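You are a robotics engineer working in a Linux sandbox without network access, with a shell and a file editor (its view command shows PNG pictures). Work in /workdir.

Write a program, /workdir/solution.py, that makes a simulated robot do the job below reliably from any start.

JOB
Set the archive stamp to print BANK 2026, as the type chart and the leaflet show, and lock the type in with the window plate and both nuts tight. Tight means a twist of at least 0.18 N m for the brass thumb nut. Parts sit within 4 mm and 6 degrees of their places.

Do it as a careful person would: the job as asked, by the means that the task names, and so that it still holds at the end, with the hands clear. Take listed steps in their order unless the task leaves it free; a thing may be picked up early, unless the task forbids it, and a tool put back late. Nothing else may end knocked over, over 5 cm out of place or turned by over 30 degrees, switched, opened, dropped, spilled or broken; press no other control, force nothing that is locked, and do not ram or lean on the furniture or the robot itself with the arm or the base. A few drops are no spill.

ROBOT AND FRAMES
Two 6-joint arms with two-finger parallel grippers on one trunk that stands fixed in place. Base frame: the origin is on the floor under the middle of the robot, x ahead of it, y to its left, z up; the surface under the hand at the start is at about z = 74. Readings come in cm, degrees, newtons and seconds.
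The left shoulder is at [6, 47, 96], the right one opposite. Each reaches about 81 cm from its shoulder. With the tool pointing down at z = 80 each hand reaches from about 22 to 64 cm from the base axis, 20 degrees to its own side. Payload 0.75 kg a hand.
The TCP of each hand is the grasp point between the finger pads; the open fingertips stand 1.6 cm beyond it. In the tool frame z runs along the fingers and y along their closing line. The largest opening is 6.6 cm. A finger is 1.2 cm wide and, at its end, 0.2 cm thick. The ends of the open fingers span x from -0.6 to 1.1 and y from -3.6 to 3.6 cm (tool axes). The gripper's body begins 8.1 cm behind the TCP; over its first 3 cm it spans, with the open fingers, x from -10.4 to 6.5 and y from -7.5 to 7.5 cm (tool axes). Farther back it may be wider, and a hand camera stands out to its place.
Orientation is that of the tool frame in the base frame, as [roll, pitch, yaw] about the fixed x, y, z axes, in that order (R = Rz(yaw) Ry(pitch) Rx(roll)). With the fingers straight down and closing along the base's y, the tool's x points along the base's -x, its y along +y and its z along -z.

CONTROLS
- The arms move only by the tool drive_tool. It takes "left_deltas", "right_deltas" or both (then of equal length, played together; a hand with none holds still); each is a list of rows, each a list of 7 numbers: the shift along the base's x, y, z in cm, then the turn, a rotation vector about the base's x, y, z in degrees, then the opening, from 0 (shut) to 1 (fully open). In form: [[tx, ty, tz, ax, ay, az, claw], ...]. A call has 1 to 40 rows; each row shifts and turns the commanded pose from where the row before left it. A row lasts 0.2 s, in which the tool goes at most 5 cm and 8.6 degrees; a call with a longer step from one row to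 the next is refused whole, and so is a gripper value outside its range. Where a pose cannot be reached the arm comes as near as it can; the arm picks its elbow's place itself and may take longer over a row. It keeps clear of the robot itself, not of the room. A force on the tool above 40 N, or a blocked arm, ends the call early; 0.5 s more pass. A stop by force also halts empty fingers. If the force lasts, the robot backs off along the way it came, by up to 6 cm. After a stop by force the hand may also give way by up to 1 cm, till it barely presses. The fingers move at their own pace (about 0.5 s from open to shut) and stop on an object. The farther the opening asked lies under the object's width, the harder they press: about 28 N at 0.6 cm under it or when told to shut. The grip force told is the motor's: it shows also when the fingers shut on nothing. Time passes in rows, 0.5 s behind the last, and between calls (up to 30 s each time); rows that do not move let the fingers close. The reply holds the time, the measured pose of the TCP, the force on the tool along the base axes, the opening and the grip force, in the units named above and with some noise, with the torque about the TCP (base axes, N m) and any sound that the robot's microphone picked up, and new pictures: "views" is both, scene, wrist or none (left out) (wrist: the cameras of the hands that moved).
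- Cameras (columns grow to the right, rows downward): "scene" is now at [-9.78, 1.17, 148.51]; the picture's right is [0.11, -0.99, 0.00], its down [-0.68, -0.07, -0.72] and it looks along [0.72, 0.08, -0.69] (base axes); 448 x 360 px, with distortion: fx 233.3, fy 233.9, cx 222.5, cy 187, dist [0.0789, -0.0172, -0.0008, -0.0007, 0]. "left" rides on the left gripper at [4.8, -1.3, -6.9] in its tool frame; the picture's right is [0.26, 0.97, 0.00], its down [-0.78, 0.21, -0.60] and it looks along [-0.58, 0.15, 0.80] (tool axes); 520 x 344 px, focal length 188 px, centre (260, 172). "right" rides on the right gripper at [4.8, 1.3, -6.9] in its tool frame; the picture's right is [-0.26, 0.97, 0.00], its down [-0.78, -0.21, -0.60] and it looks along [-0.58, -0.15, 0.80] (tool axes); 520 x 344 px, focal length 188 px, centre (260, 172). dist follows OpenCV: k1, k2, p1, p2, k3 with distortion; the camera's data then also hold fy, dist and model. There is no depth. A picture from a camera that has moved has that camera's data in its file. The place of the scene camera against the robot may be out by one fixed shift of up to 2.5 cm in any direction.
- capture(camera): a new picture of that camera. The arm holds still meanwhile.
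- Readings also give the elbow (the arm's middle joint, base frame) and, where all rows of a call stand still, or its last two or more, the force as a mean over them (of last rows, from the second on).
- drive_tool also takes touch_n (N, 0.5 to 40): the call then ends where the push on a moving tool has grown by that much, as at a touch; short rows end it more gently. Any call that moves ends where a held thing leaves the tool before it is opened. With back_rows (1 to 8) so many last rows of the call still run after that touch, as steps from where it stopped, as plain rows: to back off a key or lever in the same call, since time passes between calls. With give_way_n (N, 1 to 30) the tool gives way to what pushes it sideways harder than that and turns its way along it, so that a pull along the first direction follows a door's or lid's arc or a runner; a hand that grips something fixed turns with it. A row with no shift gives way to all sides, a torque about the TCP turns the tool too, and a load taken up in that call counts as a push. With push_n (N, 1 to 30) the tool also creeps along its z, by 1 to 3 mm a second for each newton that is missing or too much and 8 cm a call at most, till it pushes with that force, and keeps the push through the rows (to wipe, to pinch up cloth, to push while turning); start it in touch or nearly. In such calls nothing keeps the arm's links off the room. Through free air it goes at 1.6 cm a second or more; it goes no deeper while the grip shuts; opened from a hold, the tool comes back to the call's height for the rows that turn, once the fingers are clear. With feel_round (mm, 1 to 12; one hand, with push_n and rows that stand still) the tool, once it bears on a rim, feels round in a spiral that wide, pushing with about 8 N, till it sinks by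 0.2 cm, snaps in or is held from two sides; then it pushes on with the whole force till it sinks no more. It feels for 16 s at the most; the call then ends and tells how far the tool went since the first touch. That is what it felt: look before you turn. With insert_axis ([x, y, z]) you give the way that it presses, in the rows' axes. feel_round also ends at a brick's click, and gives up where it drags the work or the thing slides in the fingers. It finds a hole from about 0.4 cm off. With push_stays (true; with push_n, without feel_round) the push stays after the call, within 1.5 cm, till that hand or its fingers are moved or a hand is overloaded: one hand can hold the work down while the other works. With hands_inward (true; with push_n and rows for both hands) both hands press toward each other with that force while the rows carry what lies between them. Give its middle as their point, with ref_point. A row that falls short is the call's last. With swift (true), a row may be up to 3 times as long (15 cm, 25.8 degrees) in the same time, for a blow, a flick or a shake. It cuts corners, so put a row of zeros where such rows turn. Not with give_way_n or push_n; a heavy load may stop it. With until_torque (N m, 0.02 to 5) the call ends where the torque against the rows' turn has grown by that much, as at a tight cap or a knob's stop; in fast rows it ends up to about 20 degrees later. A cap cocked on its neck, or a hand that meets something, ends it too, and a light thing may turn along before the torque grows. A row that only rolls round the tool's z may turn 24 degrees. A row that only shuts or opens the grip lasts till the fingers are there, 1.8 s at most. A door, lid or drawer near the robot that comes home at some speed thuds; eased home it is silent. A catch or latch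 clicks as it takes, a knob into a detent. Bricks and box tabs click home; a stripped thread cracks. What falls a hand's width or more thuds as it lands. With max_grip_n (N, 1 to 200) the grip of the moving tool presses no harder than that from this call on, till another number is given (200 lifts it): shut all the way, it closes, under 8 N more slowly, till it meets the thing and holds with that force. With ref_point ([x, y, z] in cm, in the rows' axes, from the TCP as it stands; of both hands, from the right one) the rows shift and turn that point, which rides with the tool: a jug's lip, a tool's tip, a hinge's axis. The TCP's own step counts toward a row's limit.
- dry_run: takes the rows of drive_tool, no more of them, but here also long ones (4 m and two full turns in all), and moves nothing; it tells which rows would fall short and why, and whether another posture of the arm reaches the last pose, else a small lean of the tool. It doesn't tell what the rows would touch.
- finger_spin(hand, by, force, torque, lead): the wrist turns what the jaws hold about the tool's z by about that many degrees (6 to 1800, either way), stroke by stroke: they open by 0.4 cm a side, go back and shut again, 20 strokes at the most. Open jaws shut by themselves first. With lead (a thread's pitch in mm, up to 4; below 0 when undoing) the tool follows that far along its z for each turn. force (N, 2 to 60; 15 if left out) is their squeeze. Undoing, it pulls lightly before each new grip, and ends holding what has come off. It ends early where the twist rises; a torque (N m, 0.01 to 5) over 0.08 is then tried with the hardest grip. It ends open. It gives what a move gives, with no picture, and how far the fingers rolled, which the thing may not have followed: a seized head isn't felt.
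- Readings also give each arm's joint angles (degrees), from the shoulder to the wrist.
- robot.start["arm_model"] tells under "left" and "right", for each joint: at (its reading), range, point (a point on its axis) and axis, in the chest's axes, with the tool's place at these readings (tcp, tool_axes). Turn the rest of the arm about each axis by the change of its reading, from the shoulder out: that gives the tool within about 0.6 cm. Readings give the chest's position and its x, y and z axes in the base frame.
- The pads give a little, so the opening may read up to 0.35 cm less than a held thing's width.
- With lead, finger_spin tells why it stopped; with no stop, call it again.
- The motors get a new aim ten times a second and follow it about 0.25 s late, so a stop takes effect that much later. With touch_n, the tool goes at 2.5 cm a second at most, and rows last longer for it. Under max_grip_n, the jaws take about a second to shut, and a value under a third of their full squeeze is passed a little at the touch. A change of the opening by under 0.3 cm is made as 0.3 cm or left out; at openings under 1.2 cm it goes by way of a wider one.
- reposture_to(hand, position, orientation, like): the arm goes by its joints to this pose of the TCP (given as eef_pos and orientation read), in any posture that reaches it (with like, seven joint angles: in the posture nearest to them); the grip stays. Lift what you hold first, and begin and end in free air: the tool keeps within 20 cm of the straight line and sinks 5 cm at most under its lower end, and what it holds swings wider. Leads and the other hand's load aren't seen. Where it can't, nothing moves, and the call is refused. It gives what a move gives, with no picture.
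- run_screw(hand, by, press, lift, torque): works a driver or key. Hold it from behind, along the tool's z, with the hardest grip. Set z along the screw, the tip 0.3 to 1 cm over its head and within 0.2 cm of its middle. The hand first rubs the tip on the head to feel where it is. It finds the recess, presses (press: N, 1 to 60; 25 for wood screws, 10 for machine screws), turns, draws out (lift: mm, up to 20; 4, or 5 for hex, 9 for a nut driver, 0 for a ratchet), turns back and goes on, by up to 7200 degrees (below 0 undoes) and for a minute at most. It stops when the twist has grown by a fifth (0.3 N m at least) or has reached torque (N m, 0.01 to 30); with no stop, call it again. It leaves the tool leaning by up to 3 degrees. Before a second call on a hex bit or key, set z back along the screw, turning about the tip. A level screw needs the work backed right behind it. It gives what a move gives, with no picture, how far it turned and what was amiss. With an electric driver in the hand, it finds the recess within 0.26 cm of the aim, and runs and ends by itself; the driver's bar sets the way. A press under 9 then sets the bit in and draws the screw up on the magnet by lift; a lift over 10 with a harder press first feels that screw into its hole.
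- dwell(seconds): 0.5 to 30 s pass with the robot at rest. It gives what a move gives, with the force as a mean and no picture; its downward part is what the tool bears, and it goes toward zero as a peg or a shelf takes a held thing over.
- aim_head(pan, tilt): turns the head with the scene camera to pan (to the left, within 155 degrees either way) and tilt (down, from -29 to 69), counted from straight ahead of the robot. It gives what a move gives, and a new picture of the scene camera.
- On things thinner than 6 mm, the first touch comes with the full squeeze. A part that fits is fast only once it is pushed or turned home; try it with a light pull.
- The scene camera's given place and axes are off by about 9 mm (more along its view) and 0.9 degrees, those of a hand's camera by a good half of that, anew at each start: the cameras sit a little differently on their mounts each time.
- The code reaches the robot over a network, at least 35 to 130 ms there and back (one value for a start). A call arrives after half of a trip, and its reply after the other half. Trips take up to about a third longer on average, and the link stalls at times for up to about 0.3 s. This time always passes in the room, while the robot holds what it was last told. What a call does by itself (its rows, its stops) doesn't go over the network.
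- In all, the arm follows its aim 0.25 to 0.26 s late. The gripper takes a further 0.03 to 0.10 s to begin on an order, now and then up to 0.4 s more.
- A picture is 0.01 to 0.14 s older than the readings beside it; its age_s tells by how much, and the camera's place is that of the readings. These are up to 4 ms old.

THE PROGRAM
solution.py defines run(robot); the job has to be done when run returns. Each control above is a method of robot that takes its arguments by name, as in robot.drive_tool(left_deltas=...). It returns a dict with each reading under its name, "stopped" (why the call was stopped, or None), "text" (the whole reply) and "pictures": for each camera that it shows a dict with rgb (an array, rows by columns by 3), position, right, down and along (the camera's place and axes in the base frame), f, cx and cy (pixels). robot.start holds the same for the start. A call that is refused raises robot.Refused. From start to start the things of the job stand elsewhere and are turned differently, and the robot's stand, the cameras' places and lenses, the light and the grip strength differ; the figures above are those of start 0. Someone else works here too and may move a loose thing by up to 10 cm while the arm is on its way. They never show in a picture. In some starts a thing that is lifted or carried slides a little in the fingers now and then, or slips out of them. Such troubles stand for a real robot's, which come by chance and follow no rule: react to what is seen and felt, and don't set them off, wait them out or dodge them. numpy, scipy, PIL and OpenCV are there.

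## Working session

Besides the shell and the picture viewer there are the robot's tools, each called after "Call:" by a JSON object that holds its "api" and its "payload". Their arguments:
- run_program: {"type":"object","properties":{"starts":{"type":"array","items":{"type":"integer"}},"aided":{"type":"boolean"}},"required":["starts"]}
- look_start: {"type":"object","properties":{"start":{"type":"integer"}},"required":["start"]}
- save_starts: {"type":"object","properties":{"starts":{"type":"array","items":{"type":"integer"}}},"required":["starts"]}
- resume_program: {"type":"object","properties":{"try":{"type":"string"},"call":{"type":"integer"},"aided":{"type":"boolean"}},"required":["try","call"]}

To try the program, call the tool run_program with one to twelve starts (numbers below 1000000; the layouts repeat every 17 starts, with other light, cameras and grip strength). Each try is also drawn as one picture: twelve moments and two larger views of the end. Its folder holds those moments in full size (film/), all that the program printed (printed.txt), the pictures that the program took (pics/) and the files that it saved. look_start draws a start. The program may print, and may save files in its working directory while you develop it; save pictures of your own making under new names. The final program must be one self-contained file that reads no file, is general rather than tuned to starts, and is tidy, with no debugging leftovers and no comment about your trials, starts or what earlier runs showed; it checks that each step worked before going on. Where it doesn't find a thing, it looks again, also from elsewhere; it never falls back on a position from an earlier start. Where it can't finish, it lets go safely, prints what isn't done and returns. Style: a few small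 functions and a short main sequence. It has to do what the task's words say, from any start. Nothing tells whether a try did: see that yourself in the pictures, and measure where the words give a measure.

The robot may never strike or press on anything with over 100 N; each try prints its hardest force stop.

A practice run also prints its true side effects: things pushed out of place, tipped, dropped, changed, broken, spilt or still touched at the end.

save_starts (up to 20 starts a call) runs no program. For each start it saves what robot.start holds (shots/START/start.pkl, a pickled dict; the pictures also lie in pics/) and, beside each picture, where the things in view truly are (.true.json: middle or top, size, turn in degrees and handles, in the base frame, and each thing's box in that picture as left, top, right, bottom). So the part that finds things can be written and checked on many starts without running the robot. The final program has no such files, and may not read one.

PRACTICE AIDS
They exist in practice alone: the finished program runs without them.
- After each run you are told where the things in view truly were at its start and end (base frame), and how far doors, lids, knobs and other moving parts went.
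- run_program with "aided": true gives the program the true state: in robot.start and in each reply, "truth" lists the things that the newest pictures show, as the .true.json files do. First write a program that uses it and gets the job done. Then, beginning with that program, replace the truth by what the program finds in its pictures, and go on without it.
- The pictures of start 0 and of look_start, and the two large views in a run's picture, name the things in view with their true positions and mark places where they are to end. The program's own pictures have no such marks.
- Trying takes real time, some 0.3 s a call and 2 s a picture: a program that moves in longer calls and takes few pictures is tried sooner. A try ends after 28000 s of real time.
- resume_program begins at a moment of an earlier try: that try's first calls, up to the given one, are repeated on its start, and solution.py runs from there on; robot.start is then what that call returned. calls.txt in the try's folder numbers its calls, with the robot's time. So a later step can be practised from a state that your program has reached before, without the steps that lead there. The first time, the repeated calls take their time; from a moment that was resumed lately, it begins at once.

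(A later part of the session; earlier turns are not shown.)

```bash
cd /workdir && cat src/a_geo.py src/b_models.py src/d_arm.py
```

```text
import cv2
import numpy as np
from numpy.linalg import inv, norm
from scipy.spatial.transform import Rotation

TABLE_Z = 74.


class Trouble(Exception):
    """A step did not work out; the message says why."""


# ---------------------------------------------------------------- poses (4 x 4, cm and degrees)

def turn(vector):
    return Rotation.from_rotvec(vector, degrees=True).as_matrix()


def frame(place=(0, 0, 0), axes=np.eye(3)):
    pose = np.eye(4)
    pose[:3, :3], pose[:3, 3] = axes, place
    return pose


def at(x=0., y=0., z=0., yaw=0., pitch=0., roll=0.):
    return frame((x, y, z), turn((0, 0, yaw)) @ turn((0, pitch, 0)) @ turn((roll, 0, 0)))


def apply(pose, points):
    return np.asarray(points) @ pose[:3, :3].T + pose[:3, 3]


def gap(a, b):
    """Shift and turn, along the outer axes, that lead from pose a to pose b."""
    return np.r_[b[:3, 3] - a[:3, 3], Rotation.from_matrix(b[:3, :3] @ a[:3, :3].T).as_rotvec(degrees=True)]


def is_near(a, b, x, y, z, degrees):
    return (abs(gap(a, b)) < (x, y, z, degrees, degrees, degrees)).all()


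def moved(pose, step):
    return frame(pose[:3, 3] + step[:3], turn(step[3:]) @ pose[:3, :3])


def raised(pose, height):
    return at(z=height) @ pose


def heading(pose):
    return np.degrees(np.arctan2(pose[1, 0], pose[0, 0]))


def lean(pose):
    return np.degrees(np.arccos(np.clip(abs(pose[2, 2]), 0, 1)))


DOWN = at(pitch=180)


# ---------------------------------------------------------------- the shapes of the things
# Origins lie in the middle of the underside; x points to the back, y to the left.

TABLE, STEEL, WOOD, GREEN, BLACK = (98, 116, 128), (120, 118, 112), (160, 112, 60), (36, 54, 38), (35, 35, 35)
RED, WHITE, DARK, INK, BRASS = (125, 42, 34), (195, 192, 185), (62, 40, 38), (215, 170, 140), (140, 105, 35)
SHINE = (235, 235, 235)
FLOOR, RIM, HALF_WIDTH, HALF_LENGTH = 3., 3.7, 1.55, 7.5  # the channel in the block
STUD_Y, STUD_TOP, PLATE_SEAT, PLATE_THICKNESS, REST_HEIGHT = 11.3, 5.1, 3.77, .4, 1.3
WIDTH = dict(B=1.8, A=1.9, N=1.9, K=1.8, X=1.9, spacer=1., **dict.fromkeys('0256', 1.6))
STROKES = {  # the mirrored faces of the type, as pairs of y and x in tenths of a millimetre
    'B': [[-45, 4, 16, 4, 37, 23, 38, 48, 14, 59, -47, 59, -47, -54, 16, -54, 41, -47, 48, -22, 35, -3, 11, 5]],
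    'A': [[53, -60, 9, 63, -8, 63, -52, -59], [30, -20, -32, -20]],
    'N': [[45, 66, 48, -58, 33, -56, -36, 63, -52, 67, -48, -57]],
    'K': [[-43, 60, -44, -55], [40, 60, -30, -7], [-3, 6, 45, -56]],
    'X': [[47, 68, -52, -64], [-48, 71, 53, -66]],
    '0': [[-2, 72, 23, 64, 35, 31, 35, -25, 21, -56, -2, -63, -25, -56, -39, -25, -40, 30, -29, 62, -4, 72]],
    '2': [[-38, 44, -28, 61, -1, 68, 28, 61, 37, 38, 24, 10, -37, -47, -45, -63, 43, -61]],
    '5': [[35, 66, -35, 66, -39, 2, 4, 16, 32, 8, 42, -27, 32, -55, -7, -65, -43, -44]],
    '6': [[36, 53, 4, 71, -26, 57, -40, 18, -39, -29, -23, -56, 2, -64, 30, -56, 41, -25, 30, 7, 3, 14, -29, -2]]}


class Model:
    """Flat faces, each given as its corners and its colour."""

    def __init__(self, faces):
        self.faces, self.points = faces, np.concatenate([corners for corners, _ in faces])
        self.starts = np.cumsum([0] + [len(corners) for corners, _ in faces])
        self.colours = np.float32([colour for _, colour in faces])
        normals = np.array([np.cross(corners, np.roll(corners, -1, 0)).sum(0) for corners, _ in faces])
        self.normals = normals / norm(normals, axis=1, keepdims=True)


def rect(xs, ys, z):
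    """xs and ys are pairs of limits, or half sizes."""
    (x0, x1), (y0, y1) = ((-v, v) if np.isscalar(v) else sorted(v) for v in (xs, ys))
    return np.array([[x0, y0, z], [x1, y0, z], [x1, y1, z], [x0, y1, z]], float)


def ring(radius, z, y=0., corners=12):
    angles = np.arange(corners) * 2 * np.pi / corners
    return np.c_[radius * np.cos(angles), y + radius * np.sin(angles), np.full(corners, z)]


def prism(low, high, colour, shade=.7):
    side = np.multiply(colour, shade)
    walls = [(np.array([low[i - 1], low[i], high[i], high[i - 1]]), side) for i in range(len(low))]
    return [(high, colour), (low[::-1], side)] + walls


def box(xs, ys, z0, z1, colour, shade=.7):
    return prism(rect(xs, ys, z0), rect(xs, ys, z1), colour, shade)


def front(x, y, z0, z1):
    return np.array([[x, y, z0], [x, -y, z0], [x, -y, z1], [x, y, z1]])


def placed(faces, pose):
    return [(apply(pose, corners), colour) for corners, colour in faces]


def window(outer, inner, z0, z1):
    """A steel frame. The bevels that face the front shine."""
    faces = [(rect((x, x + .06), y, z1 + .002), SHINE) for x, y in (inner, (-outer[0], outer[1]))]
    for s in (-1, 1):
        faces += box((s * inner[0], s * outer[0]), inner[1], z0, z1, STEEL)
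        faces += box(outer[0], (s * inner[1], s * outer[1]), z0, z1, STEEL)
    return faces


def block_faces():
    faces = box(2.5, 13.1, 0, FLOOR - .2, WOOD)[2:] + prism(rect(2.5, 13.1, FLOOR - .2), rect(2.3, 12.9, FLOOR), WOOD, 1)
    faces += window((2.15, 12.8), (HALF_WIDTH, HALF_LENGTH), FLOOR, RIM)
    faces += box((-2.51, -2.15), 7.4, FLOOR - .2, FLOOR + .01, (170, 170, 165)) + [(front(-2.51, 3.4, 1, 2.3), STEEL)]
    for s in (-1, 1):
        rings = [ring(r, z, s * STUD_Y, 10) for r, z in ((.3, RIM), (.3, 4.1), (.3, 4.95), (.2, STUD_TOP))]
        for low, high, shade in zip(rings, rings[1:], (.7, 1.2, 1.1)):
            faces += prism(low, high, STEEL, shade)
        faces += box(3.83, (s * 13.15, s * 14.5), 0, 1.14, GREEN) + box(1.25, (s * 14.5, s * 16.66), 0, .2, GREEN)
        faces += [(ring(.5, .52, s * 15.66), STEEL)]
        for xs in ((2.55, 3.83), (-2.55, -3.83)):
            faces += box(xs, (s * 9.98, s * 13.15), 0, 1.14, GREEN)
    return faces


def glyph_picture(name):
    strokes = [np.int32(stroke).reshape(-1, 2) + 100 for stroke in STROKES[name]]
    return cv2.polylines(np.zeros((200, 200), np.uint8), strokes, False, 1, 22)


def glyph(name, z):
    """The outline of a glyph, holes included, as one polygon."""
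    loops = [cv2.approxPolyDP(c, 1.5, True)[:, 0] for c in cv2.findContours(glyph_picture(name), cv2.RETR_LIST, 1)[0]]
    y, x = (np.concatenate([np.r_[loop, loop[:1], loops[0][:1]] for loop in loops]).T - 100) / 100
    return np.c_[x, y, np.full(len(x), z)]


def type_faces(name):
    half = WIDTH.get(name, 1.75) / 2
    if name == 'spacer':
        faces = box(1.5, half, 0, .73, (104, 106, 106), .55) + box(1.1, half, .73, 2, (140, 142, 141), .53)
    else:
        faces = box(1.5, half, 0, .73, RED, .5) + box(1.1, half, .73, 2.6, RED, .62)
        faces += [(rect((-1.49, -1.1), half - .04, .735), WHITE), (front(-1.105, half - .04, 2.05, 2.39), WHITE)]
        faces += [(rect(1.035, half - .065, 2.602), DARK)]
        faces += [(glyph(name, 2.604), INK) if name in STROKES else (rect(.75, half - .35, 2.604), (135, 100, 85))]
    return placed(faces, frame((0, 0, .036), np.eye(3) * .972))  # rounded edges make it look a little smaller


def plate_faces():
    holes = [(ring(.37, PLATE_THICKNESS + .002, y), (50, 55, 60)) for y in (-STUD_Y, STUD_Y)]
    return window((2.3, 12.8), (1.14, 7.54), 0, PLATE_THICKNESS) + holes


def rest_faces():
    return box(3, 11, 0, .3, WOOD) + [face for y in (-9, 9) for face in box(3, (y - .37, y + .37), .3, 1.29, WOOD)]


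def nut_faces():
    faces = prism(ring(1.27, .15, 0, 20), ring(1.27, 1.07, 0, 20), BRASS, .6) + prism(ring(.8, 1.07), ring(.77, 1.1), BRASS)
    return faces + [(ring(.35, 1.102), (35, 30, 15))]


def finger_faces(width):
    """The ends of both fingers, in the tool frame."""
    base = np.array([[-1.16, 0, -3], [2, 0, -3], [1.79, 1.71, -3], [-.95, 1.71, -3]]) + (0, width / 2 + .1, 0)
    tip = np.array([[-.28, 0, 1.6], [.75, 0, 1.6], [.72, .2, 1.6], [-.25, .2, 1.6]]) + (0, width / 2 + .1, 0)
    return prism(base, tip, BLACK, 1) + prism(base[::-1] * (1, -1, 1), tip[::-1] * (1, -1, 1), BLACK, 1)


def finger_hulls(width):
    """Convex sets of points that enclose the whole fingers, in the tool frame."""
    parts = ([(.75, .22, 1.6), (-.28, .22, 1.6), (-2.2, 3.1, -7.5), (2, 1.7, -3), (2, 3.1, -7.5)],
             [(1.7, 1.5, -2.2), (.1, 1.7, -3), (-.9, 3.4, -7.5), (2.6, 3.4, -7.5), (2.6, 2.3, -4.2), (2.35, 1.9, -3.2)])
    return [(np.r_[part, np.multiply(part, (1, 0, 1))] + (0, width / 2 + .09, 0)) * (1, s, 1)
            for part in parts for s in (-1, 1)]


MODELS = {name: Model(type_faces(name)) for name in (*WIDTH, 'type')}
MODELS.update(block=Model(block_faces()), plate=Model(plate_faces()), rest=Model(rest_faces()), nut=Model(nut_faces()))


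# ---------------------------------------------------------------- the arms

TRAVEL_Z = TABLE_Z + 11  # at this height of the TCP, hand and load pass over everything


class Arm:
    """One arm with its camera. Its joints are soft and stick, so each is led by its sag and by its friction."""

    def __init__(self, robot, side):
        self.robot, self.side = robot, side
        model, picture = robot.start['arm_model'][side], robot.start['pictures'][side]
        shoulder, elbow, wrist = np.array(model['point'])[[1, 3, 5]]
        self.shoulder = shoulder + robot.start['chest position']
        self.links = norm([elbow - shoulder, wrist - elbow, model['tcp'] - wrist], axis=1)
        self.sag, self.friction = np.array([0, -1.2, -.5, 0, 0, 0]), np.array([.1, 1.1, .45, .15, .18, .5])
        self.error = np.zeros(6)  # from the pose that is read to the pose that the camera shows
        self.load, self.hold = None, None  # the thing in the fingers, and its pose in the tool frame
        self.note(robot.start)
        self.command, self.opening = self.reading, min(self.width, 6.6)
        self.told_mount = inv(self.reading) @ told_camera(picture)
        self.mount = true_mount(picture, self.told_mount, self.width)
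        self.aim(self.reading)

    def note(self, reply):
        self.reply, self.width = reply, reply[self.side + '_width']
        self.reading = at(*reply[self.side + '_eef_pos'], *reply[self.side + '_orientation'][::-1])

    @property
    def pose(self):
        return moved(self.reading, self.error)

    @property
    def twist(self):
        return self.joints(self.reading)[5]

    @property
    def holds(self):
        """Whether the fingers are as far apart as the load is wide."""
        return bool(self.load) and -.5 < self.width - self.load.span(inv(self.hold)) < .25

    def offset(self, pose):
        """From the origin of that pose to that of the load."""
        return gap(pose, self.pose @ self.hold)[:3]

    def look(self):
        picture = self.robot.capture(camera=self.side)['pictures'][self.side]
        self.reading = told_camera(picture) @ inv(self.told_mount)
        view = hand_view(picture, self.pose @ self.mount)
        fingers = np.zeros(view.valid.shape, np.uint8)
        for hull in finger_hulls(self.width):
            cv2.fillConvexPoly(fingers, cv2.convexHull(np.int32(view.pixel(apply(self.pose, hull)).round())), 1)
        view.valid = grow(fingers, 5) == 0
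        return view

    def align(self, view, seen, true):
        """Correct the poses of the hand and its view, so that what was seen at one pose lies at the other."""
        self.error = gap(self.reading, true @ inv(seen) @ self.pose)
        view.pose = self.pose @ self.mount

    def stretch(self, pose):
        return norm(apply(pose, (0, 0, -self.links[2])) - self.shoulder)

    def joints(self, pose):
        upper, fore, hand = self.links
        x, y, z = apply(pose, (0, 0, -hand)) - self.shoulder
        span = np.clip(self.stretch(pose), 5, upper + fore - .1)
        yaw, slope = np.degrees([np.arctan2(y, x), np.arctan2(-z, np.hypot(x, y))])
        rise, fall = (np.degrees(np.arccos((a * a + span * span - b * b) / (2 * a * span)))
                      for a, b in ((upper, fore), (fore, upper)))
        wrist = inv(at(yaw=yaw, pitch=slope + fall)) @ pose @ at(pitch=-90)
        return np.r_[yaw, slope - rise, rise + fall, Rotation.from_matrix(wrist[:3, :3]).as_euler('XYX', degrees=True)]

    def tool(self, q):
        upper, fore, hand = self.links
        return (at(*self.shoulder, q[0], q[1]) @ at(upper, pitch=q[2]) @ at(fore, roll=q[3])
                @ at(pitch=q[4], roll=q[5]) @ at(hand, pitch=90))

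    def reaches(self, pose, limit=59.3):
        pose = moved(pose, -self.error)
        if not 18 < self.stretch(pose) < limit:
            return False
        swivel, bend, roll = self.joints(pose)[3:]
        return abs(swivel) < 110 and 22 < bend < 108 and abs(roll) < 160

    def aim(self, command):
        """Give the commanded pose outright, so that later steps count from a known one."""
        angles = Rotation.from_matrix(command[:3, :3]).as_euler('xyz', degrees=True)
        try:
            self.note(self.robot.reposture_to(hand=self.side, position=list(command[:3, 3]), orientation=list(angles),
                                              like=self.reply[self.side + '_joint angles']))
            self.command = command
        except self.robot.Refused:
            pass  # the earlier command stands

    def send(self, commands, **options):
        rows = []
        for command in commands:
            step = gap(self.command, command)
            count = int(max(norm(step[:3]) / 4.8, norm(step[3:]) / 8.4)) + 1
            rows += [[*step / count, self.opening / 6.6]] * count
            self.command = command
        for first in range(0, len(rows), 40):
            self.note(self.robot.drive_tool(**{self.side + '_deltas': rows[first:first + 40]}, **options))
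            if self.reply['stopped']:
                reason, self.command = self.reply['stopped'], self.reading
                self.aim(self.reading)
                raise Trouble(reason)

    def glide(self, *goals, pace=3.):
        """Go through the goals on straight lines. Returns the last joint angles and the side each was led from."""
        q = self.joints(self.reading)
        side = np.clip((self.joints(self.command) - q - self.sag) / self.friction, -1, 1)
        commands = []
        for goal in goals:
            first, goal = q, moved(goal, -self.error)
            start, last = self.tool(first), self.joints(goal)
            count = 3 + int(max(norm(goal[:3, 3] - start[:3, 3]) / pace, abs(last - first)[3:].max() / 7) * 1.3)
            for share in (1 - np.cos(np.linspace(0, np.pi, count + 1)[1:])) / 2:
                way = self.tool(first + share * (last - first))
                way[:3, 3] = start[:3, 3] + share * (goal[:3, 3] - start[:3, 3])
                before, q = q, self.joints(way)
                side = np.clip(side + (q - before) / .08, -1, 1)
                commands.append(self.tool(q + self.sag + side * self.friction))
        self.send(commands)
        return q, side

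    def move(self, *goals, within=.3, tries=4):
        """Go through free air, and correct till the hand is that near to the last goal."""
        learnt, nearest = (self.sag, self.friction), np.inf
        for count in range(tries):
            before = self.joints(self.reading)
            q, side = self.glide(*goals)
            short = np.clip(q - self.joints(self.reading), -1, 1)
            far = abs(q - before).max() > 8
            self.sag = np.clip(self.sag + short * (.8 if far else .45), -4, 4)
            self.friction = np.clip(self.friction + short * side * (.03 if far else .1), (.08, .8, .3, .1, .1, .1), 1.6)
            goals = goals[-1:]
            miss = norm(gap(self.pose, goals[0]) * (1, 1, .5, .1, .1, .1))
            if miss < within:
                return
            nearest = min(nearest, norm(gap(self.pose, goals[0])[:3]))
            if count and miss > within + 1 or count > 2 and nearest > max(.5, 2 * within):
                self.sag, self.friction = learnt
                self.relax()
                raise Trouble(f'the {self.side} hand is held back')

    def press(self, depth):
        """Bear straight down on what the tool touches, as hard as if it were aimed that much deeper; below 0, pull."""
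        q, reach = self.joints(self.command), norm((self.command[:3, 3] - self.shoulder)[:2])
        levers = np.array([0, reach, reach - self.links[0] * np.cos(np.radians(q[1])), 0, 0, 0])
        self.send([self.tool(q + np.degrees(share * depth * levers / (levers @ levers))) for share in (.3, .6, 1, 1)])

    def sway(self, shifts):
        """Lead the TCP through level shifts from its aim by the wrist alone, which sticks least; a press stays on."""
        wrist = apply(self.command, (0, 0, -self.links[2]))
        swings = [np.degrees(np.cross(self.command[:3, 2], (x, y, 0)) / self.links[2]) for x, y in shifts]
        self.send([frame(wrist, turn(swing) @ self.command[:3, :3]) @ at(z=self.links[2]) for swing in swings])

    def nudge(self, shift):
        """Shift the TCP a little by the elbow and the wrist, which stick less than the shoulder."""
        q, steps = self.joints(self.command), np.eye(6)[2:5]
        slopes = [self.tool(q + step)[:3, 3] - self.command[:3, 3] for step in steps]
        self.send([self.tool(q + shift @ inv(slopes) @ steps)] * 2)

    def travel(self, goal, within=.6):
        """Go up, over and down."""
        corners = [raised(pose, TRAVEL_Z - pose[2, 3]) for pose in (self.pose, goal) if pose[2, 3] < TRAVEL_Z - .5]
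        self.move(*corners, goal, within=within)

    def park(self):
        place = at(self.shoulder[0] + 26, self.shoulder[1], TRAVEL_Z + 6) @ DOWN
        if norm(gap(self.pose, place)[:3]) > 5:
            self.travel(place, within=5)

    def roll(self, to, pace=23., **options):
        """Turn the last joint to that angle. Returns whether a torque stopped it before."""
        command, angle = self.command, to - self.joints(self.command)[5]
        count = int(abs(angle) / pace) + 1
        rows = [[0, 0, 0, *command[:3, 2] * angle / count, self.opening / 6.6]] * count
        self.note(self.robot.drive_tool(**{self.side + '_deltas': rows}, **options))
        reason = self.reply['stopped'] or ''
        self.command = self.reading if reason else command @ at(yaw=angle)
        if reason:
            self.aim(command @ at(yaw=self.twist - self.joints(command)[5]))
        return 'torque' in reason

    def relax(self):
        """Stop pressing on anything."""
        self.send([self.tool(self.joints(self.reading) + self.sag)] * 2)

    def grip(self, opening):
        self.opening = opening
        self.send([self.command] * 3)
```

```bash
cd /workdir && cat src/f_handle.py src/g_job.py
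```

```text
# ---------------------------------------------------------------- taking things and putting them down

def grip_pose(name, yaw, tilt=0):
    """A pose of the tool, in the frame of the thing, that holds it. At yaw 0 the fingers close along its y."""
    pad_height = {'nut': .95, 'plate': .3, 'spacer': 1.6}.get(name, 1.9)
    off_centre = 2.5 * (name == 'plate')  # so that the camera sees an end of the window from above
    return at(z=pad_height, yaw=yaw) @ at(-off_centre, pitch=tilt) @ at(.1, 0, 1) @ DOWN


def hand_outline(opening):
    """Points on the outside of the fingers, the gripper's body and the camera, in the tool frame."""
    edges = [((x0, s * (opening / 2 + .3), 1.6), (x1, s * (opening / 2 + 1.8), -3))
             for s in (-1, 1) for x0, x1 in ((-.3, -1.2), (.75, 2))]
    edges += [((x, -7.5, -8.1), (x, 7.5, -8.1)) for x in (-10.4, -5, 2, 6.5)] + [((7.5, -3.5, -6), (7.5, 3.5, -6))]
    return np.concatenate([np.linspace(a, b, 10) for a, b in edges])


def is_free(bench, thing, pose, opening):
    """Whether the hand at that pose keeps clear of the table and of all other things."""
    points = apply(pose, hand_outline(opening))
    others = [other for other in (bench.block, *bench.loose) if other is not thing]
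    return points[:, 2].min() > TABLE_Z and not any(other.blocks(points) for other in others)


def can_take(bench, arm, thing, pose, grip):
    tool = pose @ grip
    return (arm.reaches(tool) and arm.reaches(tool @ at(z=-7), 60) and arm.reaches(raised(tool, 6), 60)
            and is_free(bench, thing, tool, thing.span(grip) + 1.4))


def grasp(arm, thing, tool):
    """Go down to that pose, shut the fingers, which square the thing up between them, and lift it."""
    arm.move(tool @ at(z=-2), tool, within=.15)
    arm.grip(0)
    grip = inv(thing.pose) @ arm.pose
    skew = (np.degrees(np.arctan2(grip[1, 1], grip[0, 1])) + 45) % 90 - 45
    arm.load, arm.hold = thing, inv(grip) @ at(yaw=skew)
    arm.hold[1, 3] = 0
    if not arm.holds:
        raise Trouble(f'the fingers missed {thing.name}')
    arm.move(raised(arm.pose, 3.5), within=1)


def take(bench, arm, thing, grip):
    def tool():
        """A round thing keeps the heading that the grip was chosen for."""
        return at(*thing.pose[:3, 3], planned if thing.name == 'nut' else heading(thing.pose)) @ grip

    planned = heading(thing.pose)
    bench.use(arm).opening = min(thing.span(grip) + 1.6, 6.6)
    arm.travel(tool() @ at(z=-7.5))
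    bench.sight(arm, thing, anew=True)
    arm.move(tool() @ at(z=-3.5))
    bench.sight(arm, thing)
    bench.loose.remove(thing)
    grasp(arm, thing, tool())


def press_down(arm, pose, depth=.5):
    """Lower the load to a pose and on, till something bears it. Returns how far above the pose it stays."""
    for count in (1, 2, 3):
        arm.glide(raised(pose, -depth * count) @ inv(arm.hold), pace=1)
        above = (arm.pose @ arm.hold)[2, 3] - pose[2, 3]
        if above > .3 - depth * count:
            break
    return above


def let_go(arm, room=1.4):
    arm.relax()
    thing, thing.pose = arm.load, arm.pose @ arm.hold
    arm.load = None
    arm.grip(min(arm.width + room, 6.6))
    return thing


def put_down(bench, arm, pose):
    arm.travel(raised(pose, 1.5) @ inv(arm.hold), within=.4)
    bench.sight_load(arm)
    press_down(arm, pose)
    thing = let_go(arm, 1.8)
    thing.pose = upright(thing.pose, TABLE_Z)
    bench.loose.append(thing)
    arm.move(arm.pose @ at(z=-4), within=1)


def free_poses(bench, thing):
    """Places on the table with room round them, those in front of the block first."""
    places = np.array([(x, y, TABLE_Z) for x in range(27, 61, 2) for y in range(-31, 50, 2)], float)
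    room = np.min([other.distance(places) for other in (bench.block, *bench.loose) if other is not thing], 0)
    places = places[room > 4]
    places = places[np.argsort(norm(places[:, :2] - (33, 1), axis=1))[:25]]
    return [at(*place, yaw) for place in places for yaw in sorted(range(-180, 180, 15), key=abs)]


def put_aside(bench, arm):
    for pose in free_poses(bench, arm.load):
        if can_take(bench, arm, arm.load, raised(pose, .8), inv(arm.hold)):
            return put_down(bench, arm, pose)
    raise Trouble(f'there is no room for {arm.load.name}')


def relay(bench, thing, arm, wanted):
    """Set the thing down at a place from which that arm can take it with one of the wanted grips."""
    def awkwardness(helper, yaw, tilt):
        swivel, _, roll = helper.joints(thing.pose @ grip_pose(thing.name, yaw, tilt))[3:]
        return abs(tilt) + abs((yaw + 45) % 90 - 45) * (thing.name != 'nut') + abs(swivel) / 10 + abs(roll) / 20

    yaws = range(0, 360, 15) if thing.name == 'nut' else [yaw + skew for yaw in range(0, 360, 90) for skew in (-16, -8, 0, 8, 16)]
    ways = [(helper, yaw, tilt) for helper in (bench.right, bench.left) for yaw in yaws for tilt in range(-44, 45, 4)]
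    targets = [pose for pose in free_poses(bench, thing) if any(arm.reaches(pose @ grip, 58.5) for grip in wanted)]
    for helper, yaw, tilt in sorted(ways, key=lambda way: awkwardness(*way)):
        if can_take(bench, helper, thing, thing.pose, grip_pose(thing.name, yaw, tilt)):
            squared = grip_pose(thing.name, yaw if thing.name == 'nut' else round(yaw / 90) * 90, tilt)
            for pose in targets:
                if can_take(bench, helper, thing, pose, squared):
                    take(bench, helper, thing, grip_pose(thing.name, yaw, tilt))
                    return put_down(bench, helper, at(*pose[:3, 3], heading(pose @ squared @ helper.hold)))
    raise Trouble(f'{thing.name} is out of reach')


def fetch(bench, name, arm, yaws, tilt=0):
    """Get the thing into that hand, with the tool turned against it by one of the yaws and by the tilt."""
    wanted = [grip_pose(name, yaw, tilt) for yaw in yaws]
    if arm.load and (name == 'plate' or any(is_near(inv(arm.hold), grip, .7, .7, .6, 10) for grip in wanted)):
        return
    for holder in bench.arms:
        if holder.load:
            put_aside(bench, holder)
    thing = bench.find(name, arm)
    for _ in range(3):
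        for grip in wanted:
            if can_take(bench, arm, thing, thing.pose, grip):
                return take(bench, arm, thing, at(y=.3 * (name == 'spacer')) @ grip)
        relay(bench, thing, arm, wanted)
    raise Trouble(f'{name} could not be brought into reach')


# ---------------------------------------------------------------- the type and the plate

ROW = ('B', 'A', 'N', 'K', 'spacer', '2', '0', '2', '6')  # from the right end of the channel
WIGGLE = np.array([size * np.array([np.cos(i * np.pi / 4), np.sin(i * np.pi / 4)])
                   for i, size in enumerate([*np.linspace(.1, .28, 13), .2, .1, 0], 1)])


def hover(bench, arm, pose, height, before=0):
    """Bring the load to just over its place on the block. Measure both there, and first from higher and further right."""
    high = raised(pose, height + (3.5 if before else 2.3))
    arm.travel(at(y=-before) @ high @ inv(arm.hold))
    bench.sight_load(arm, bench.sight_block(arm, anew=True))
    arm.move(*[goal @ inv(arm.hold) for goal in [high] * bool(before) + [raised(pose, height)]], within=.15)
    bench.sight_load(arm, bench.sight_block(arm))


def check_seated(bench, place):
    """Check that the part just let go lies at that place on the block; if not, take it up again."""
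    arm, thing, seat = bench.left, bench.released, bench.block.pose @ place
    grip = grip_pose(thing.name, -90)
    arm.move(arm.pose @ at(z=min(arm.pose[2, 3] - (seat @ grip)[2, 3] - 4, 0)), within=1)
    if thing.name == 'plate':
        arm.travel(viewpoint(arm, seat[0, 3] - 5, seat[1, 3], 11))  # its height shows best from the front
        wrong, slack = [at(z=height) for height in (.45, .9, 1.35, 1.8)], (.1, .3, .4, 2, .3, 1)
    else:
        wrong, slack = [at(x, 0, .35, pitch=pitch) for x in (-.3, .3) for pitch in (-13, 13)], (.2, .3, .2, 2, 2, 2)
    view = bench.sight_block(arm, anew=thing.name == 'plate')
    matches = [fit(view, thing.model, guess, slack, [bench.block.body]) for guess in [seat, thing.pose] + [seat @ w for w in wrong]]
    score, thing.pose = best((score + .06 * is_near(seat, pose, .4, .5, .45, 8), pose) for score, pose in matches)
    print('SET', thing.name, '%.2f' % score, gap(seat, thing.pose))
    if score < SEEN:
        bench.released = None
        raise Trouble(f'{thing.name} is not to be seen on the block')
    if not is_near(seat, thing.pose, .4, .5, .45 + .1 * (thing.name == 'plate'), 8):
        tool, arm.opening = upright(thing.pose, thing.pose[2, 3]) @ grip, min(thing.span(grip) + 1.4, 6.6)
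        arm.move(raised(tool, 4))
        bench.sight_block(arm, anew=True)
        grasp(arm, thing, tool)
        bench.released = None
        raise Trouble(f'{thing.name} did not lie in its place')
    bench.released = None
    bench.mount(thing.name, place)


def insert_type(bench, name, start):
    """Dip the front edge of the foot into the channel, draw it against the wall, straighten up and slide it home."""
    arm, depth = bench.left, RIM - FLOOR
    aside = min(.7, HALF_LENGTH - start - WIDTH[name] - .35)

    def piece(x, y, z, tilt):
        return bench.block.pose @ at(x - HALF_WIDTH, start + WIDTH[name] / 2 + y, FLOOR + z, pitch=-tilt, roll=-2) @ at(1.5)

    def lead(x, y, z, tilt):
        """Returns the height that the front edge has got to."""
        arm.glide(piece(x, y, z, tilt) @ inv(arm.hold), pace=.5)
        print('  type', np.array([x, y, z, tilt]), np.array([x, y, z]) + arm.offset(piece(x, y, z, tilt)))
        return z + arm.offset(piece(x, y, z, tilt))[2]

    tilts = [tilt for tilt in range(0, -12, -2) if arm.reaches(piece(0, 0, 0, 0) @ grip_pose(name, -90, tilt), 56.5)]
    fetch(bench, name, arm, [-90], max(tilts, default=-12))
    hover(bench, arm, piece(.4, max(aside, .5), depth, 10), .6, before=3)
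    lead(.4, aside, depth + .4, 10)
    touch = lead(.4, aside, -.25, 10)
    lead(-.8, aside, touch - .2, 10)
    lead(-.6, aside, -.25, 0)
    lead(0, -.5, -.1, 0)
    above = press_down(arm, piece(0, -.3, 0, 0))
    print('  above %.2f' % above)
    if above > .4:
        raise Trouble(f'{name} does not go into the channel')


def set_type(bench, name):
    start = sum(WIDTH[other] for other in bench.mounted) - HALF_LENGTH
    if not bench.released:
        insert_type(bench, name, start)
        bench.released = let_go(bench.left)
    check_seated(bench, at(0, start + WIDTH[name] / 2, FLOOR))


def lower_plate(bench):
    """Hook a corner of the window over the end of the row, draw it against the row, level the plate and press it down."""
    arm, top = bench.left, FLOOR + 2.55 - PLATE_SEAT

    def plate(x, y, z, pitch=0, roll=0):
        return bench.block.pose @ at(x - 1.1, y + HALF_LENGTH, PLATE_SEAT + z, 0, pitch, roll) @ at(1.1, -HALF_LENGTH)

    def lead(*way):
        """Returns where the plate has got to, in the same terms."""
        arm.glide(plate(*way) @ inv(arm.hold), pace=.5)
        print('  plate', np.array(way), gap(plate(0, 0, 0), arm.pose @ arm.hold))
        return way[:3] + arm.offset(plate(*way))

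    fetch(bench, 'plate', arm, [-90])
    hover(bench, arm, plate(.35, .3, top, 9, -1.5), .7)
    for pull in (.5, .75, 1):
        touch = lead(.35, .3, top - .4, 9, -1.5)[2]
        hook = lead(.3, -.55, touch - .2, 9, -1.5)[1]
        for way in ((.3, hook + .1, touch - .2, 9), (-pull, hook + .1, touch - .2, 9), (-.7 * pull, hook + .2, touch - .45)):
            lead(*way)
        if lead(-.1, hook + .3, touch - .75)[2] < touch - .15:
            break
        lead(0, .3, top + .9)
        lead(.35, .3, top + .7, 9, -1.5)
    else:
        raise Trouble('the plate does not go over the type')
    heights = [top]
    for aside in (.55, .55, .3, .8, .55, .05, .8, .3):
        x, y, z = arm.offset(plate(0, 0, 0))
        if z > .95:
            lead(-.1, hook + aside, touch - .4)
            lead(-.05, hook + aside, touch - .75)
        else:
            lead(x, y, max(z - .3, 0))
        arm.press(.8)
        arm.sway(WIGGLE * 1.5)
        heights.append(arm.offset(plate(0, 0, 0))[2])
        print('  wiggled', arm.offset(plate(0, 0, 0)))
        if max(heights[-2:]) < .22:
            return
    raise Trouble('the plate does not go down over the studs')


def set_plate(bench):
    if not bench.released:
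        lower_plate(bench)
        bench.released = let_go(bench.left)
    check_seated(bench, at(z=PLATE_SEAT))
```

```bash
cd /workdir && cat src/h_nut.py src/i_main.py src/e_bench.py
```

```text
# ---------------------------------------------------------------- the nuts

PITCH, NUT_SEAT = .1, TABLE_Z + PLATE_SEAT + PLATE_THICKNESS
TIGHT = .18 + .05  # N m: the twist asked for, and the wrist's own friction


def leaning(arm, stud, stretch=57.4):
    """The most nearly upright pose of the tool on a stud for which the arm need not stretch farther than that."""
    bearing = np.degrees(np.arctan2(*(stud[:3, 3] - arm.shoulder)[1::-1]))
    poses = [at(*stud[:3, 3], bearing, -tilt) @ DOWN for tilt in np.arange(0, 12, .5)]
    return next((pose for pose in poses if arm.reaches(pose @ at(z=-2.5), stretch)), poses[-1])


def nut_on(bench, arm, stud):
    """Look at a stud with the empty hand. Returns the nut on it, if there is one."""
    bench.use(arm).travel(leaning(arm, raised(stud, 5)))
    view = bench.sight_block(arm, anew=True)
    red, _, blue = np.median(view.sample(apply(stud, ring(.8, .4))[None])[0][0], 0)
    if red > 1.6 * blue:
        _, pose = fit(view, MODELS['nut'], raised(stud, -.6), (.1, .1, .4, .3, .3, .1), [bench.block.body])
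        print('  NUT', red / blue, pose[2, 3] - NUT_SEAT)
        return Thing('nut', at(*stud[:2, 3], pose[2, 3]))


def catch_thread(arm, stud):
    """Rub the nut lightly round the end of the stud, turn it, and pull. Returns whether the thread holds it."""
    arm.glide(at(*-arm.offset(stud)) @ arm.pose, pace=.3)
    arm.press(.4)
    arm.sway(np.r_[WIGGLE * 1.6, WIGGLE * -1.2])
    before, landed = arm.twist, arm.offset(stud)
    arm.press(.3)
    arm.roll(before + 110, 12, until_torque=.15)
    arm.relax()
    low = arm.pose[2, 3]
    arm.press(-2.3)
    caught = arm.pose[2, 3] - low < .7 and arm.holds
    print('  thread', landed, 'rise %.2f' % (arm.pose[2, 3] - low), inv(arm.hold)[:3, 3], arm.hold[:3, 3])
    if caught:
        arm.press(2.3)
    else:
        arm.roll(before - 60, 12)
        arm.move(raised(arm.pose, 2), within=1)
    return caught


def start_nut(bench, arm, stud):
    """Fetch a nut and get it into the thread. After a miss it may sit askew in the fingers, so take it afresh."""
    error, tool = arm.error, leaning(arm, stud, 58.7)
    for _ in range(4):
        fetch(bench, 'nut', arm, sorted(range(-180, 180, 15), key=abs), -lean(tool))
        arm.error = error
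        arm.aim(arm.command)
        hover(bench, arm, frame(stud[:3, 3], (tool @ arm.hold)[:3, :3]), .6)
        if catch_thread(arm, stud):
            arm.roll(165, 12, until_torque=.15)
            let_go(arm)
            return leave_nut(arm)
        put_aside(bench, arm)
    raise Trouble('the nut does not go onto the stud')


def leave_nut(arm):
    arm.grip(3.8)
    arm.move(raised(arm.pose, 4), within=1)


def regrip_nut(bench, arm, nut, angle):
    """Open the fingers, turn them back to that angle and shut them round the nut, just clear of the plate."""
    arm.grip(3.8)
    arm.roll(angle)
    view = arm.look()
    score, seen = fit(view, nut.model, nut.pose, (.3, .3, .02, .3, .3, .1), [bench.block.body])
    if score < .35:
        raise Trouble('the nut is not on its stud')
    arm.align(view, frame(seen[:3, 3]), frame(nut.pose[:3, 3]))
    for _ in range(7):
        miss = (*nut.pose[:2, 3], NUT_SEAT + .3) - apply(arm.pose, (.08, 0, 1.6))
        if abs(miss).max() < .16:
            break
        arm.nudge(np.clip(miss * .8, -.4, .4))
    if abs(miss).max() > .35:
        raise Trouble('the fingers do not get round the nut')
    arm.grip(0)
    print('  nut %.2f' % score, gap(nut.pose, seen)[:3], miss, arm.width)
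    if not is_gripped(arm):
        raise Trouble('the fingers missed the nut')


def is_gripped(arm):
    return 2.34 < arm.width < 2.7


def wring_nut(bench, arm, nut):
    """Turn the nut on in small steps, till it is amply tight or the fingers slip. Returns the greatest torque met."""
    regrip_nut(bench, arm, nut, -25)
    torques = []
    for angle in range(-20, 16, 5):
        arm.roll(angle, 3)
        torques.append(-arm.reading[:3, 2] @ arm.reply[arm.side + '_torque'])
        if torques[-1] > TIGHT + .06 or not is_gripped(arm):
            break
    print('  wring', np.array(torques), arm.reply[arm.side + '_grasp_force'])
    return max(torques)


def tighten_nut(bench, arm, nut):
    """Run the nut down in long strokes till it bears on the plate, then wring it till it is tight twice in a row."""
    torque, bears = 0, nut.pose[2, 3] < NUT_SEAT + .2
    for _ in range(18):
        if bears:
            before, torque = torque, wring_nut(bench, arm, nut)
            if min(before, torque) > TIGHT:
                return
            bears = torque > .16
        else:
            regrip_nut(bench, arm, nut, -165)  # a whole number of the nut's twelve flats back
            height = max(nut.pose[2, 3] - NUT_SEAT, 0)
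            bears = arm.roll(165, 23 if height > .3 else 10, until_torque=.13)
            nut.pose = raised(nut.pose, -min((arm.twist + 165) / 360 * PITCH, height))
            print('  stroke', bears, '%.0f %.2f' % (arm.twist, height))
    raise Trouble('the nut does not get tight')


def set_nut(bench, arm, side):
    """Screw a nut onto the stud on that side, unless one is there, and make it tight."""
    stud = bench.block.pose @ at(0, side * STUD_Y, STUD_TOP)
    nut = None if arm.load else nut_on(bench, arm, stud)
    if not nut:
        start_nut(bench, arm, stud)
        nut = nut_on(bench, arm, stud)
    if not nut:
        raise Trouble('the nut has not stayed on its stud')
    arm.opening = 3.8
    arm.move(frame((*stud[:2, 3], NUT_SEAT + .6), leaning(arm, stud)[:3, :3]) @ at(z=-1.6), within=.2)
    arm.relax()
    tighten_nut(bench, arm, nut)
    leave_nut(arm)
    nut = nut_on(bench, arm, stud)
    if not nut or nut.pose[2, 3] > NUT_SEAT + .4:
        raise Trouble('the nut does not sit on the plate')


# ---------------------------------------------------------------- the job

def recover(bench, afresh):
    """Raise the hands. Keep what they hold, or put it down to take it afresh; look for what they have lost."""
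    for arm in bench.arms:
        if not arm.holds:
            arm.load = None
            arm.grip(min(arm.width + 1.4, 6.6))
        if arm.pose[2, 3] < TRAVEL_Z - 2:
            if arm.load and arm.load.name == 'nut':
                arm.roll(-100, 12)  # out of the thread, if it is in
            arm.move(raised(arm.pose, 4), within=1)
    if not bench.released and not any(arm.load for arm in bench.arms):
        bench.survey()
    for arm in bench.arms:
        if afresh and arm.load and arm.load.name != 'plate':
            put_aside(bench, arm)


def attempt(bench, step, *details):
    """Do a step, with several goes if need be. Returns whether it is done."""
    for count in range(8):
        try:
            if count:
                recover(bench, afresh=count % 3 == 2)
            step(bench, *details)
            return True
        except Trouble as trouble:
            print(f'Trouble: {trouble}.')
    return False


def clear_hands(bench):
    """Put down what the hands still hold, and draw them back."""
    for arm in bench.arms:
        for action in (lambda: arm.load and put_aside(bench, arm), lambda: arm.grip(6.6), arm.park):
            try:
                action()
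            except Trouble as trouble:
                print(f'Trouble: {trouble}.')


def run(robot):
    bench = Bench(robot)
    steps = [('finding the parts', Bench.survey), *((f'setting {name}', set_type, name) for name in ROW),
             ('the plate', set_plate), ('the left nut', set_nut, bench.left, 1), ('the right nut', set_nut, bench.right, -1),
             ('checking the left nut again', set_nut, bench.left, 1)]
    while steps and attempt(bench, *steps[0][1:]):
        del steps[0]
    clear_hands(bench)
    print('Not done: ' + ', '.join(step[0] for step in steps) + '.' if steps else 'The stamp is set and locked.')


# ---------------------------------------------------------------- keeping track of the things

SEEN = .45  # the least score of a match that counts


def upright(pose, z):
    return at(*pose[:2, 3], z, heading(pose))


def viewpoint(arm, x, y, height):
    """The most nearly upright pose of the hand from which its camera sees that place on the table."""
    bearing = np.degrees(np.arctan2(y - arm.shoulder[1], x - arm.shoulder[0]))
    poses = [at(x, y, TABLE_Z, bearing, -tilt) @ at(yaw=-bearing) @ at(2, 0, height) @ DOWN for tilt in range(0, 45, 3)]
    return next((pose for pose in poses if arm.reaches(pose, 58.5)), poses[-1])


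class Bench:
    """Both arms, the block with the parts that are mounted on it, and the loose things."""

    def __init__(self, robot):
        self.left, self.right = Arm(robot, 'left'), Arm(robot, 'right')
        self.arms = self.left, self.right
        self.block, self.mounted, self.loose, self.surveys = None, [], [], 0
        self.released = None  # a part that was let go on the block and has not been checked yet

    def use(self, arm):
        (self.right if arm is self.left else self.left).park()
        return arm

    def mount(self, name, pose):
        """From now on, count a part at this pose in the block's frame as a piece of the block."""
        self.mounted.append(name)
        self.block.model = Model(self.block.model.faces + placed(MODELS[name].faces, pose))

    def survey(self):
        """Look over the whole table, each time from other places."""
        aside, views = (0, 3, -3)[self.surveys % 3], []
        self.surveys += 1
        for arm, lanes in ((self.right, (-3, -22)), (self.left, (41, 18))):
            self.use(arm)
            for y, way in zip(lanes, (1, -1)):
                for x in (25, 34, 43, 52, 61)[::way]:
                    arm.travel(viewpoint(arm, x - abs(aside), y + aside, 14 + aside / 2), within=1.5)
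                    views.append(arm.look())
        block, *things = find_things(views)
        self.loose = [thing for thing in things if thing.score > (.25 if thing.name == 'plate' else SEEN)]
        for thing in self.loose:
            thing.pose = upright(thing.pose, TABLE_Z + REST_HEIGHT * (thing.name == 'plate'))
        if self.block is None:
            self.measure_block(block)

    def measure_block(self, block):
        self.left.travel(viewpoint(self.left, *block.pose[:2, 3], 14))
        view = self.left.look()
        _, pose = search(view, [(block.model, at())], [block.pose @ at(yaw=yaw) for yaw in range(-8, 9, 2)], 3, 4)[0]
        score, pose = fit(view, block.model, pose, (1, 1, 1, 2, 2, 3), steps=(4, 2, 1))
        if score < SEEN:
            raise Trouble('the stamp block was not found')
        self.block = Thing('block', upright(pose, TABLE_Z))
        self.left.align(view, pose, self.block.pose)

    def sight_block(self, arm, anew=False):
        """Take a picture, and correct the hand's pose by the block in it."""
        view = arm.look()
        others = [(arm.load.model, arm.pose @ arm.hold)] if arm.load else []
        slack = (.6, .6, .6, .3, .3, 1) if anew else (.4, .1, .2, .3, .3, .7)
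        starts = [((8, 4, 2, 1), 0), ((4, 2, 1), 0)] + [((2, 1), x) for x in (-.5, -.25, 0, .25, .5) if not anew]
        score, pose = best(fit(view, self.block.model, self.block.pose, slack, others, steps, self.block.pose @ at(x))
                           for steps, x in starts)
        if score < SEEN:
            raise Trouble('the stamp block is not in sight')
        arm.align(view, pose, self.block.pose)
        return view

    def sight_load(self, arm, view=None):
        """Measure how the thing sits in the fingers."""
        view, thing = view or arm.look(), arm.load
        across = abs(arm.hold[1, :3])
        slack, least = np.r_[.3 - .25 * across, .3 + 3 * across], SEEN
        if thing.name == 'spacer':  # it is dim between the fingers and shows little more than its outline
            slack, least = (.01, .1, .01, .1, .1, .1), .1
        score, pose = fit(view, thing.model, arm.pose @ arm.hold, slack, [self.block.body], (4, 2, 1))
        if score < least or not arm.holds:
            raise Trouble(f'{thing.name} is not in the fingers as it should be')
        arm.hold = inv(arm.pose) @ pose

    def sight(self, arm, thing, anew=False):
        """Take a picture of a loose thing; correct its place, and the height and lean of the hand."""
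        view, z, others = arm.look(), thing.pose[2, 3], []
        if thing.name == 'plate':
            thing.pose = upright(find_plate(view, thing.pose), z)
            others = [rest_under(thing.pose)]
        elif anew:
            match = recognise(view, 'type' if thing.name in STROKES else thing.name, thing.pose[:3, 3])
            if match.name != thing.name or match.score < SEEN:
                raise Trouble(f'{thing.name} is no longer where it was')
            thing.pose = upright(match.pose, z)
        score, pose = fit(view, thing.model, thing.pose, (1, 1, .4, 1.5, 1.5, 6), others)
        if score < SEEN:
            raise Trouble(f'{thing.name} is no longer where it was')
        thing.pose = upright(pose, z)
        arm.align(view, pose, thing.pose)

    def find(self, name, arm):
        matches = [thing for thing in self.loose if thing.name == name]
        if not matches:
            raise Trouble(f'{name} was not found')
        return min(matches, key=lambda thing: -thing.score if name == 'spacer' else norm(thing.pose[:3, 3] - arm.shoulder))
```

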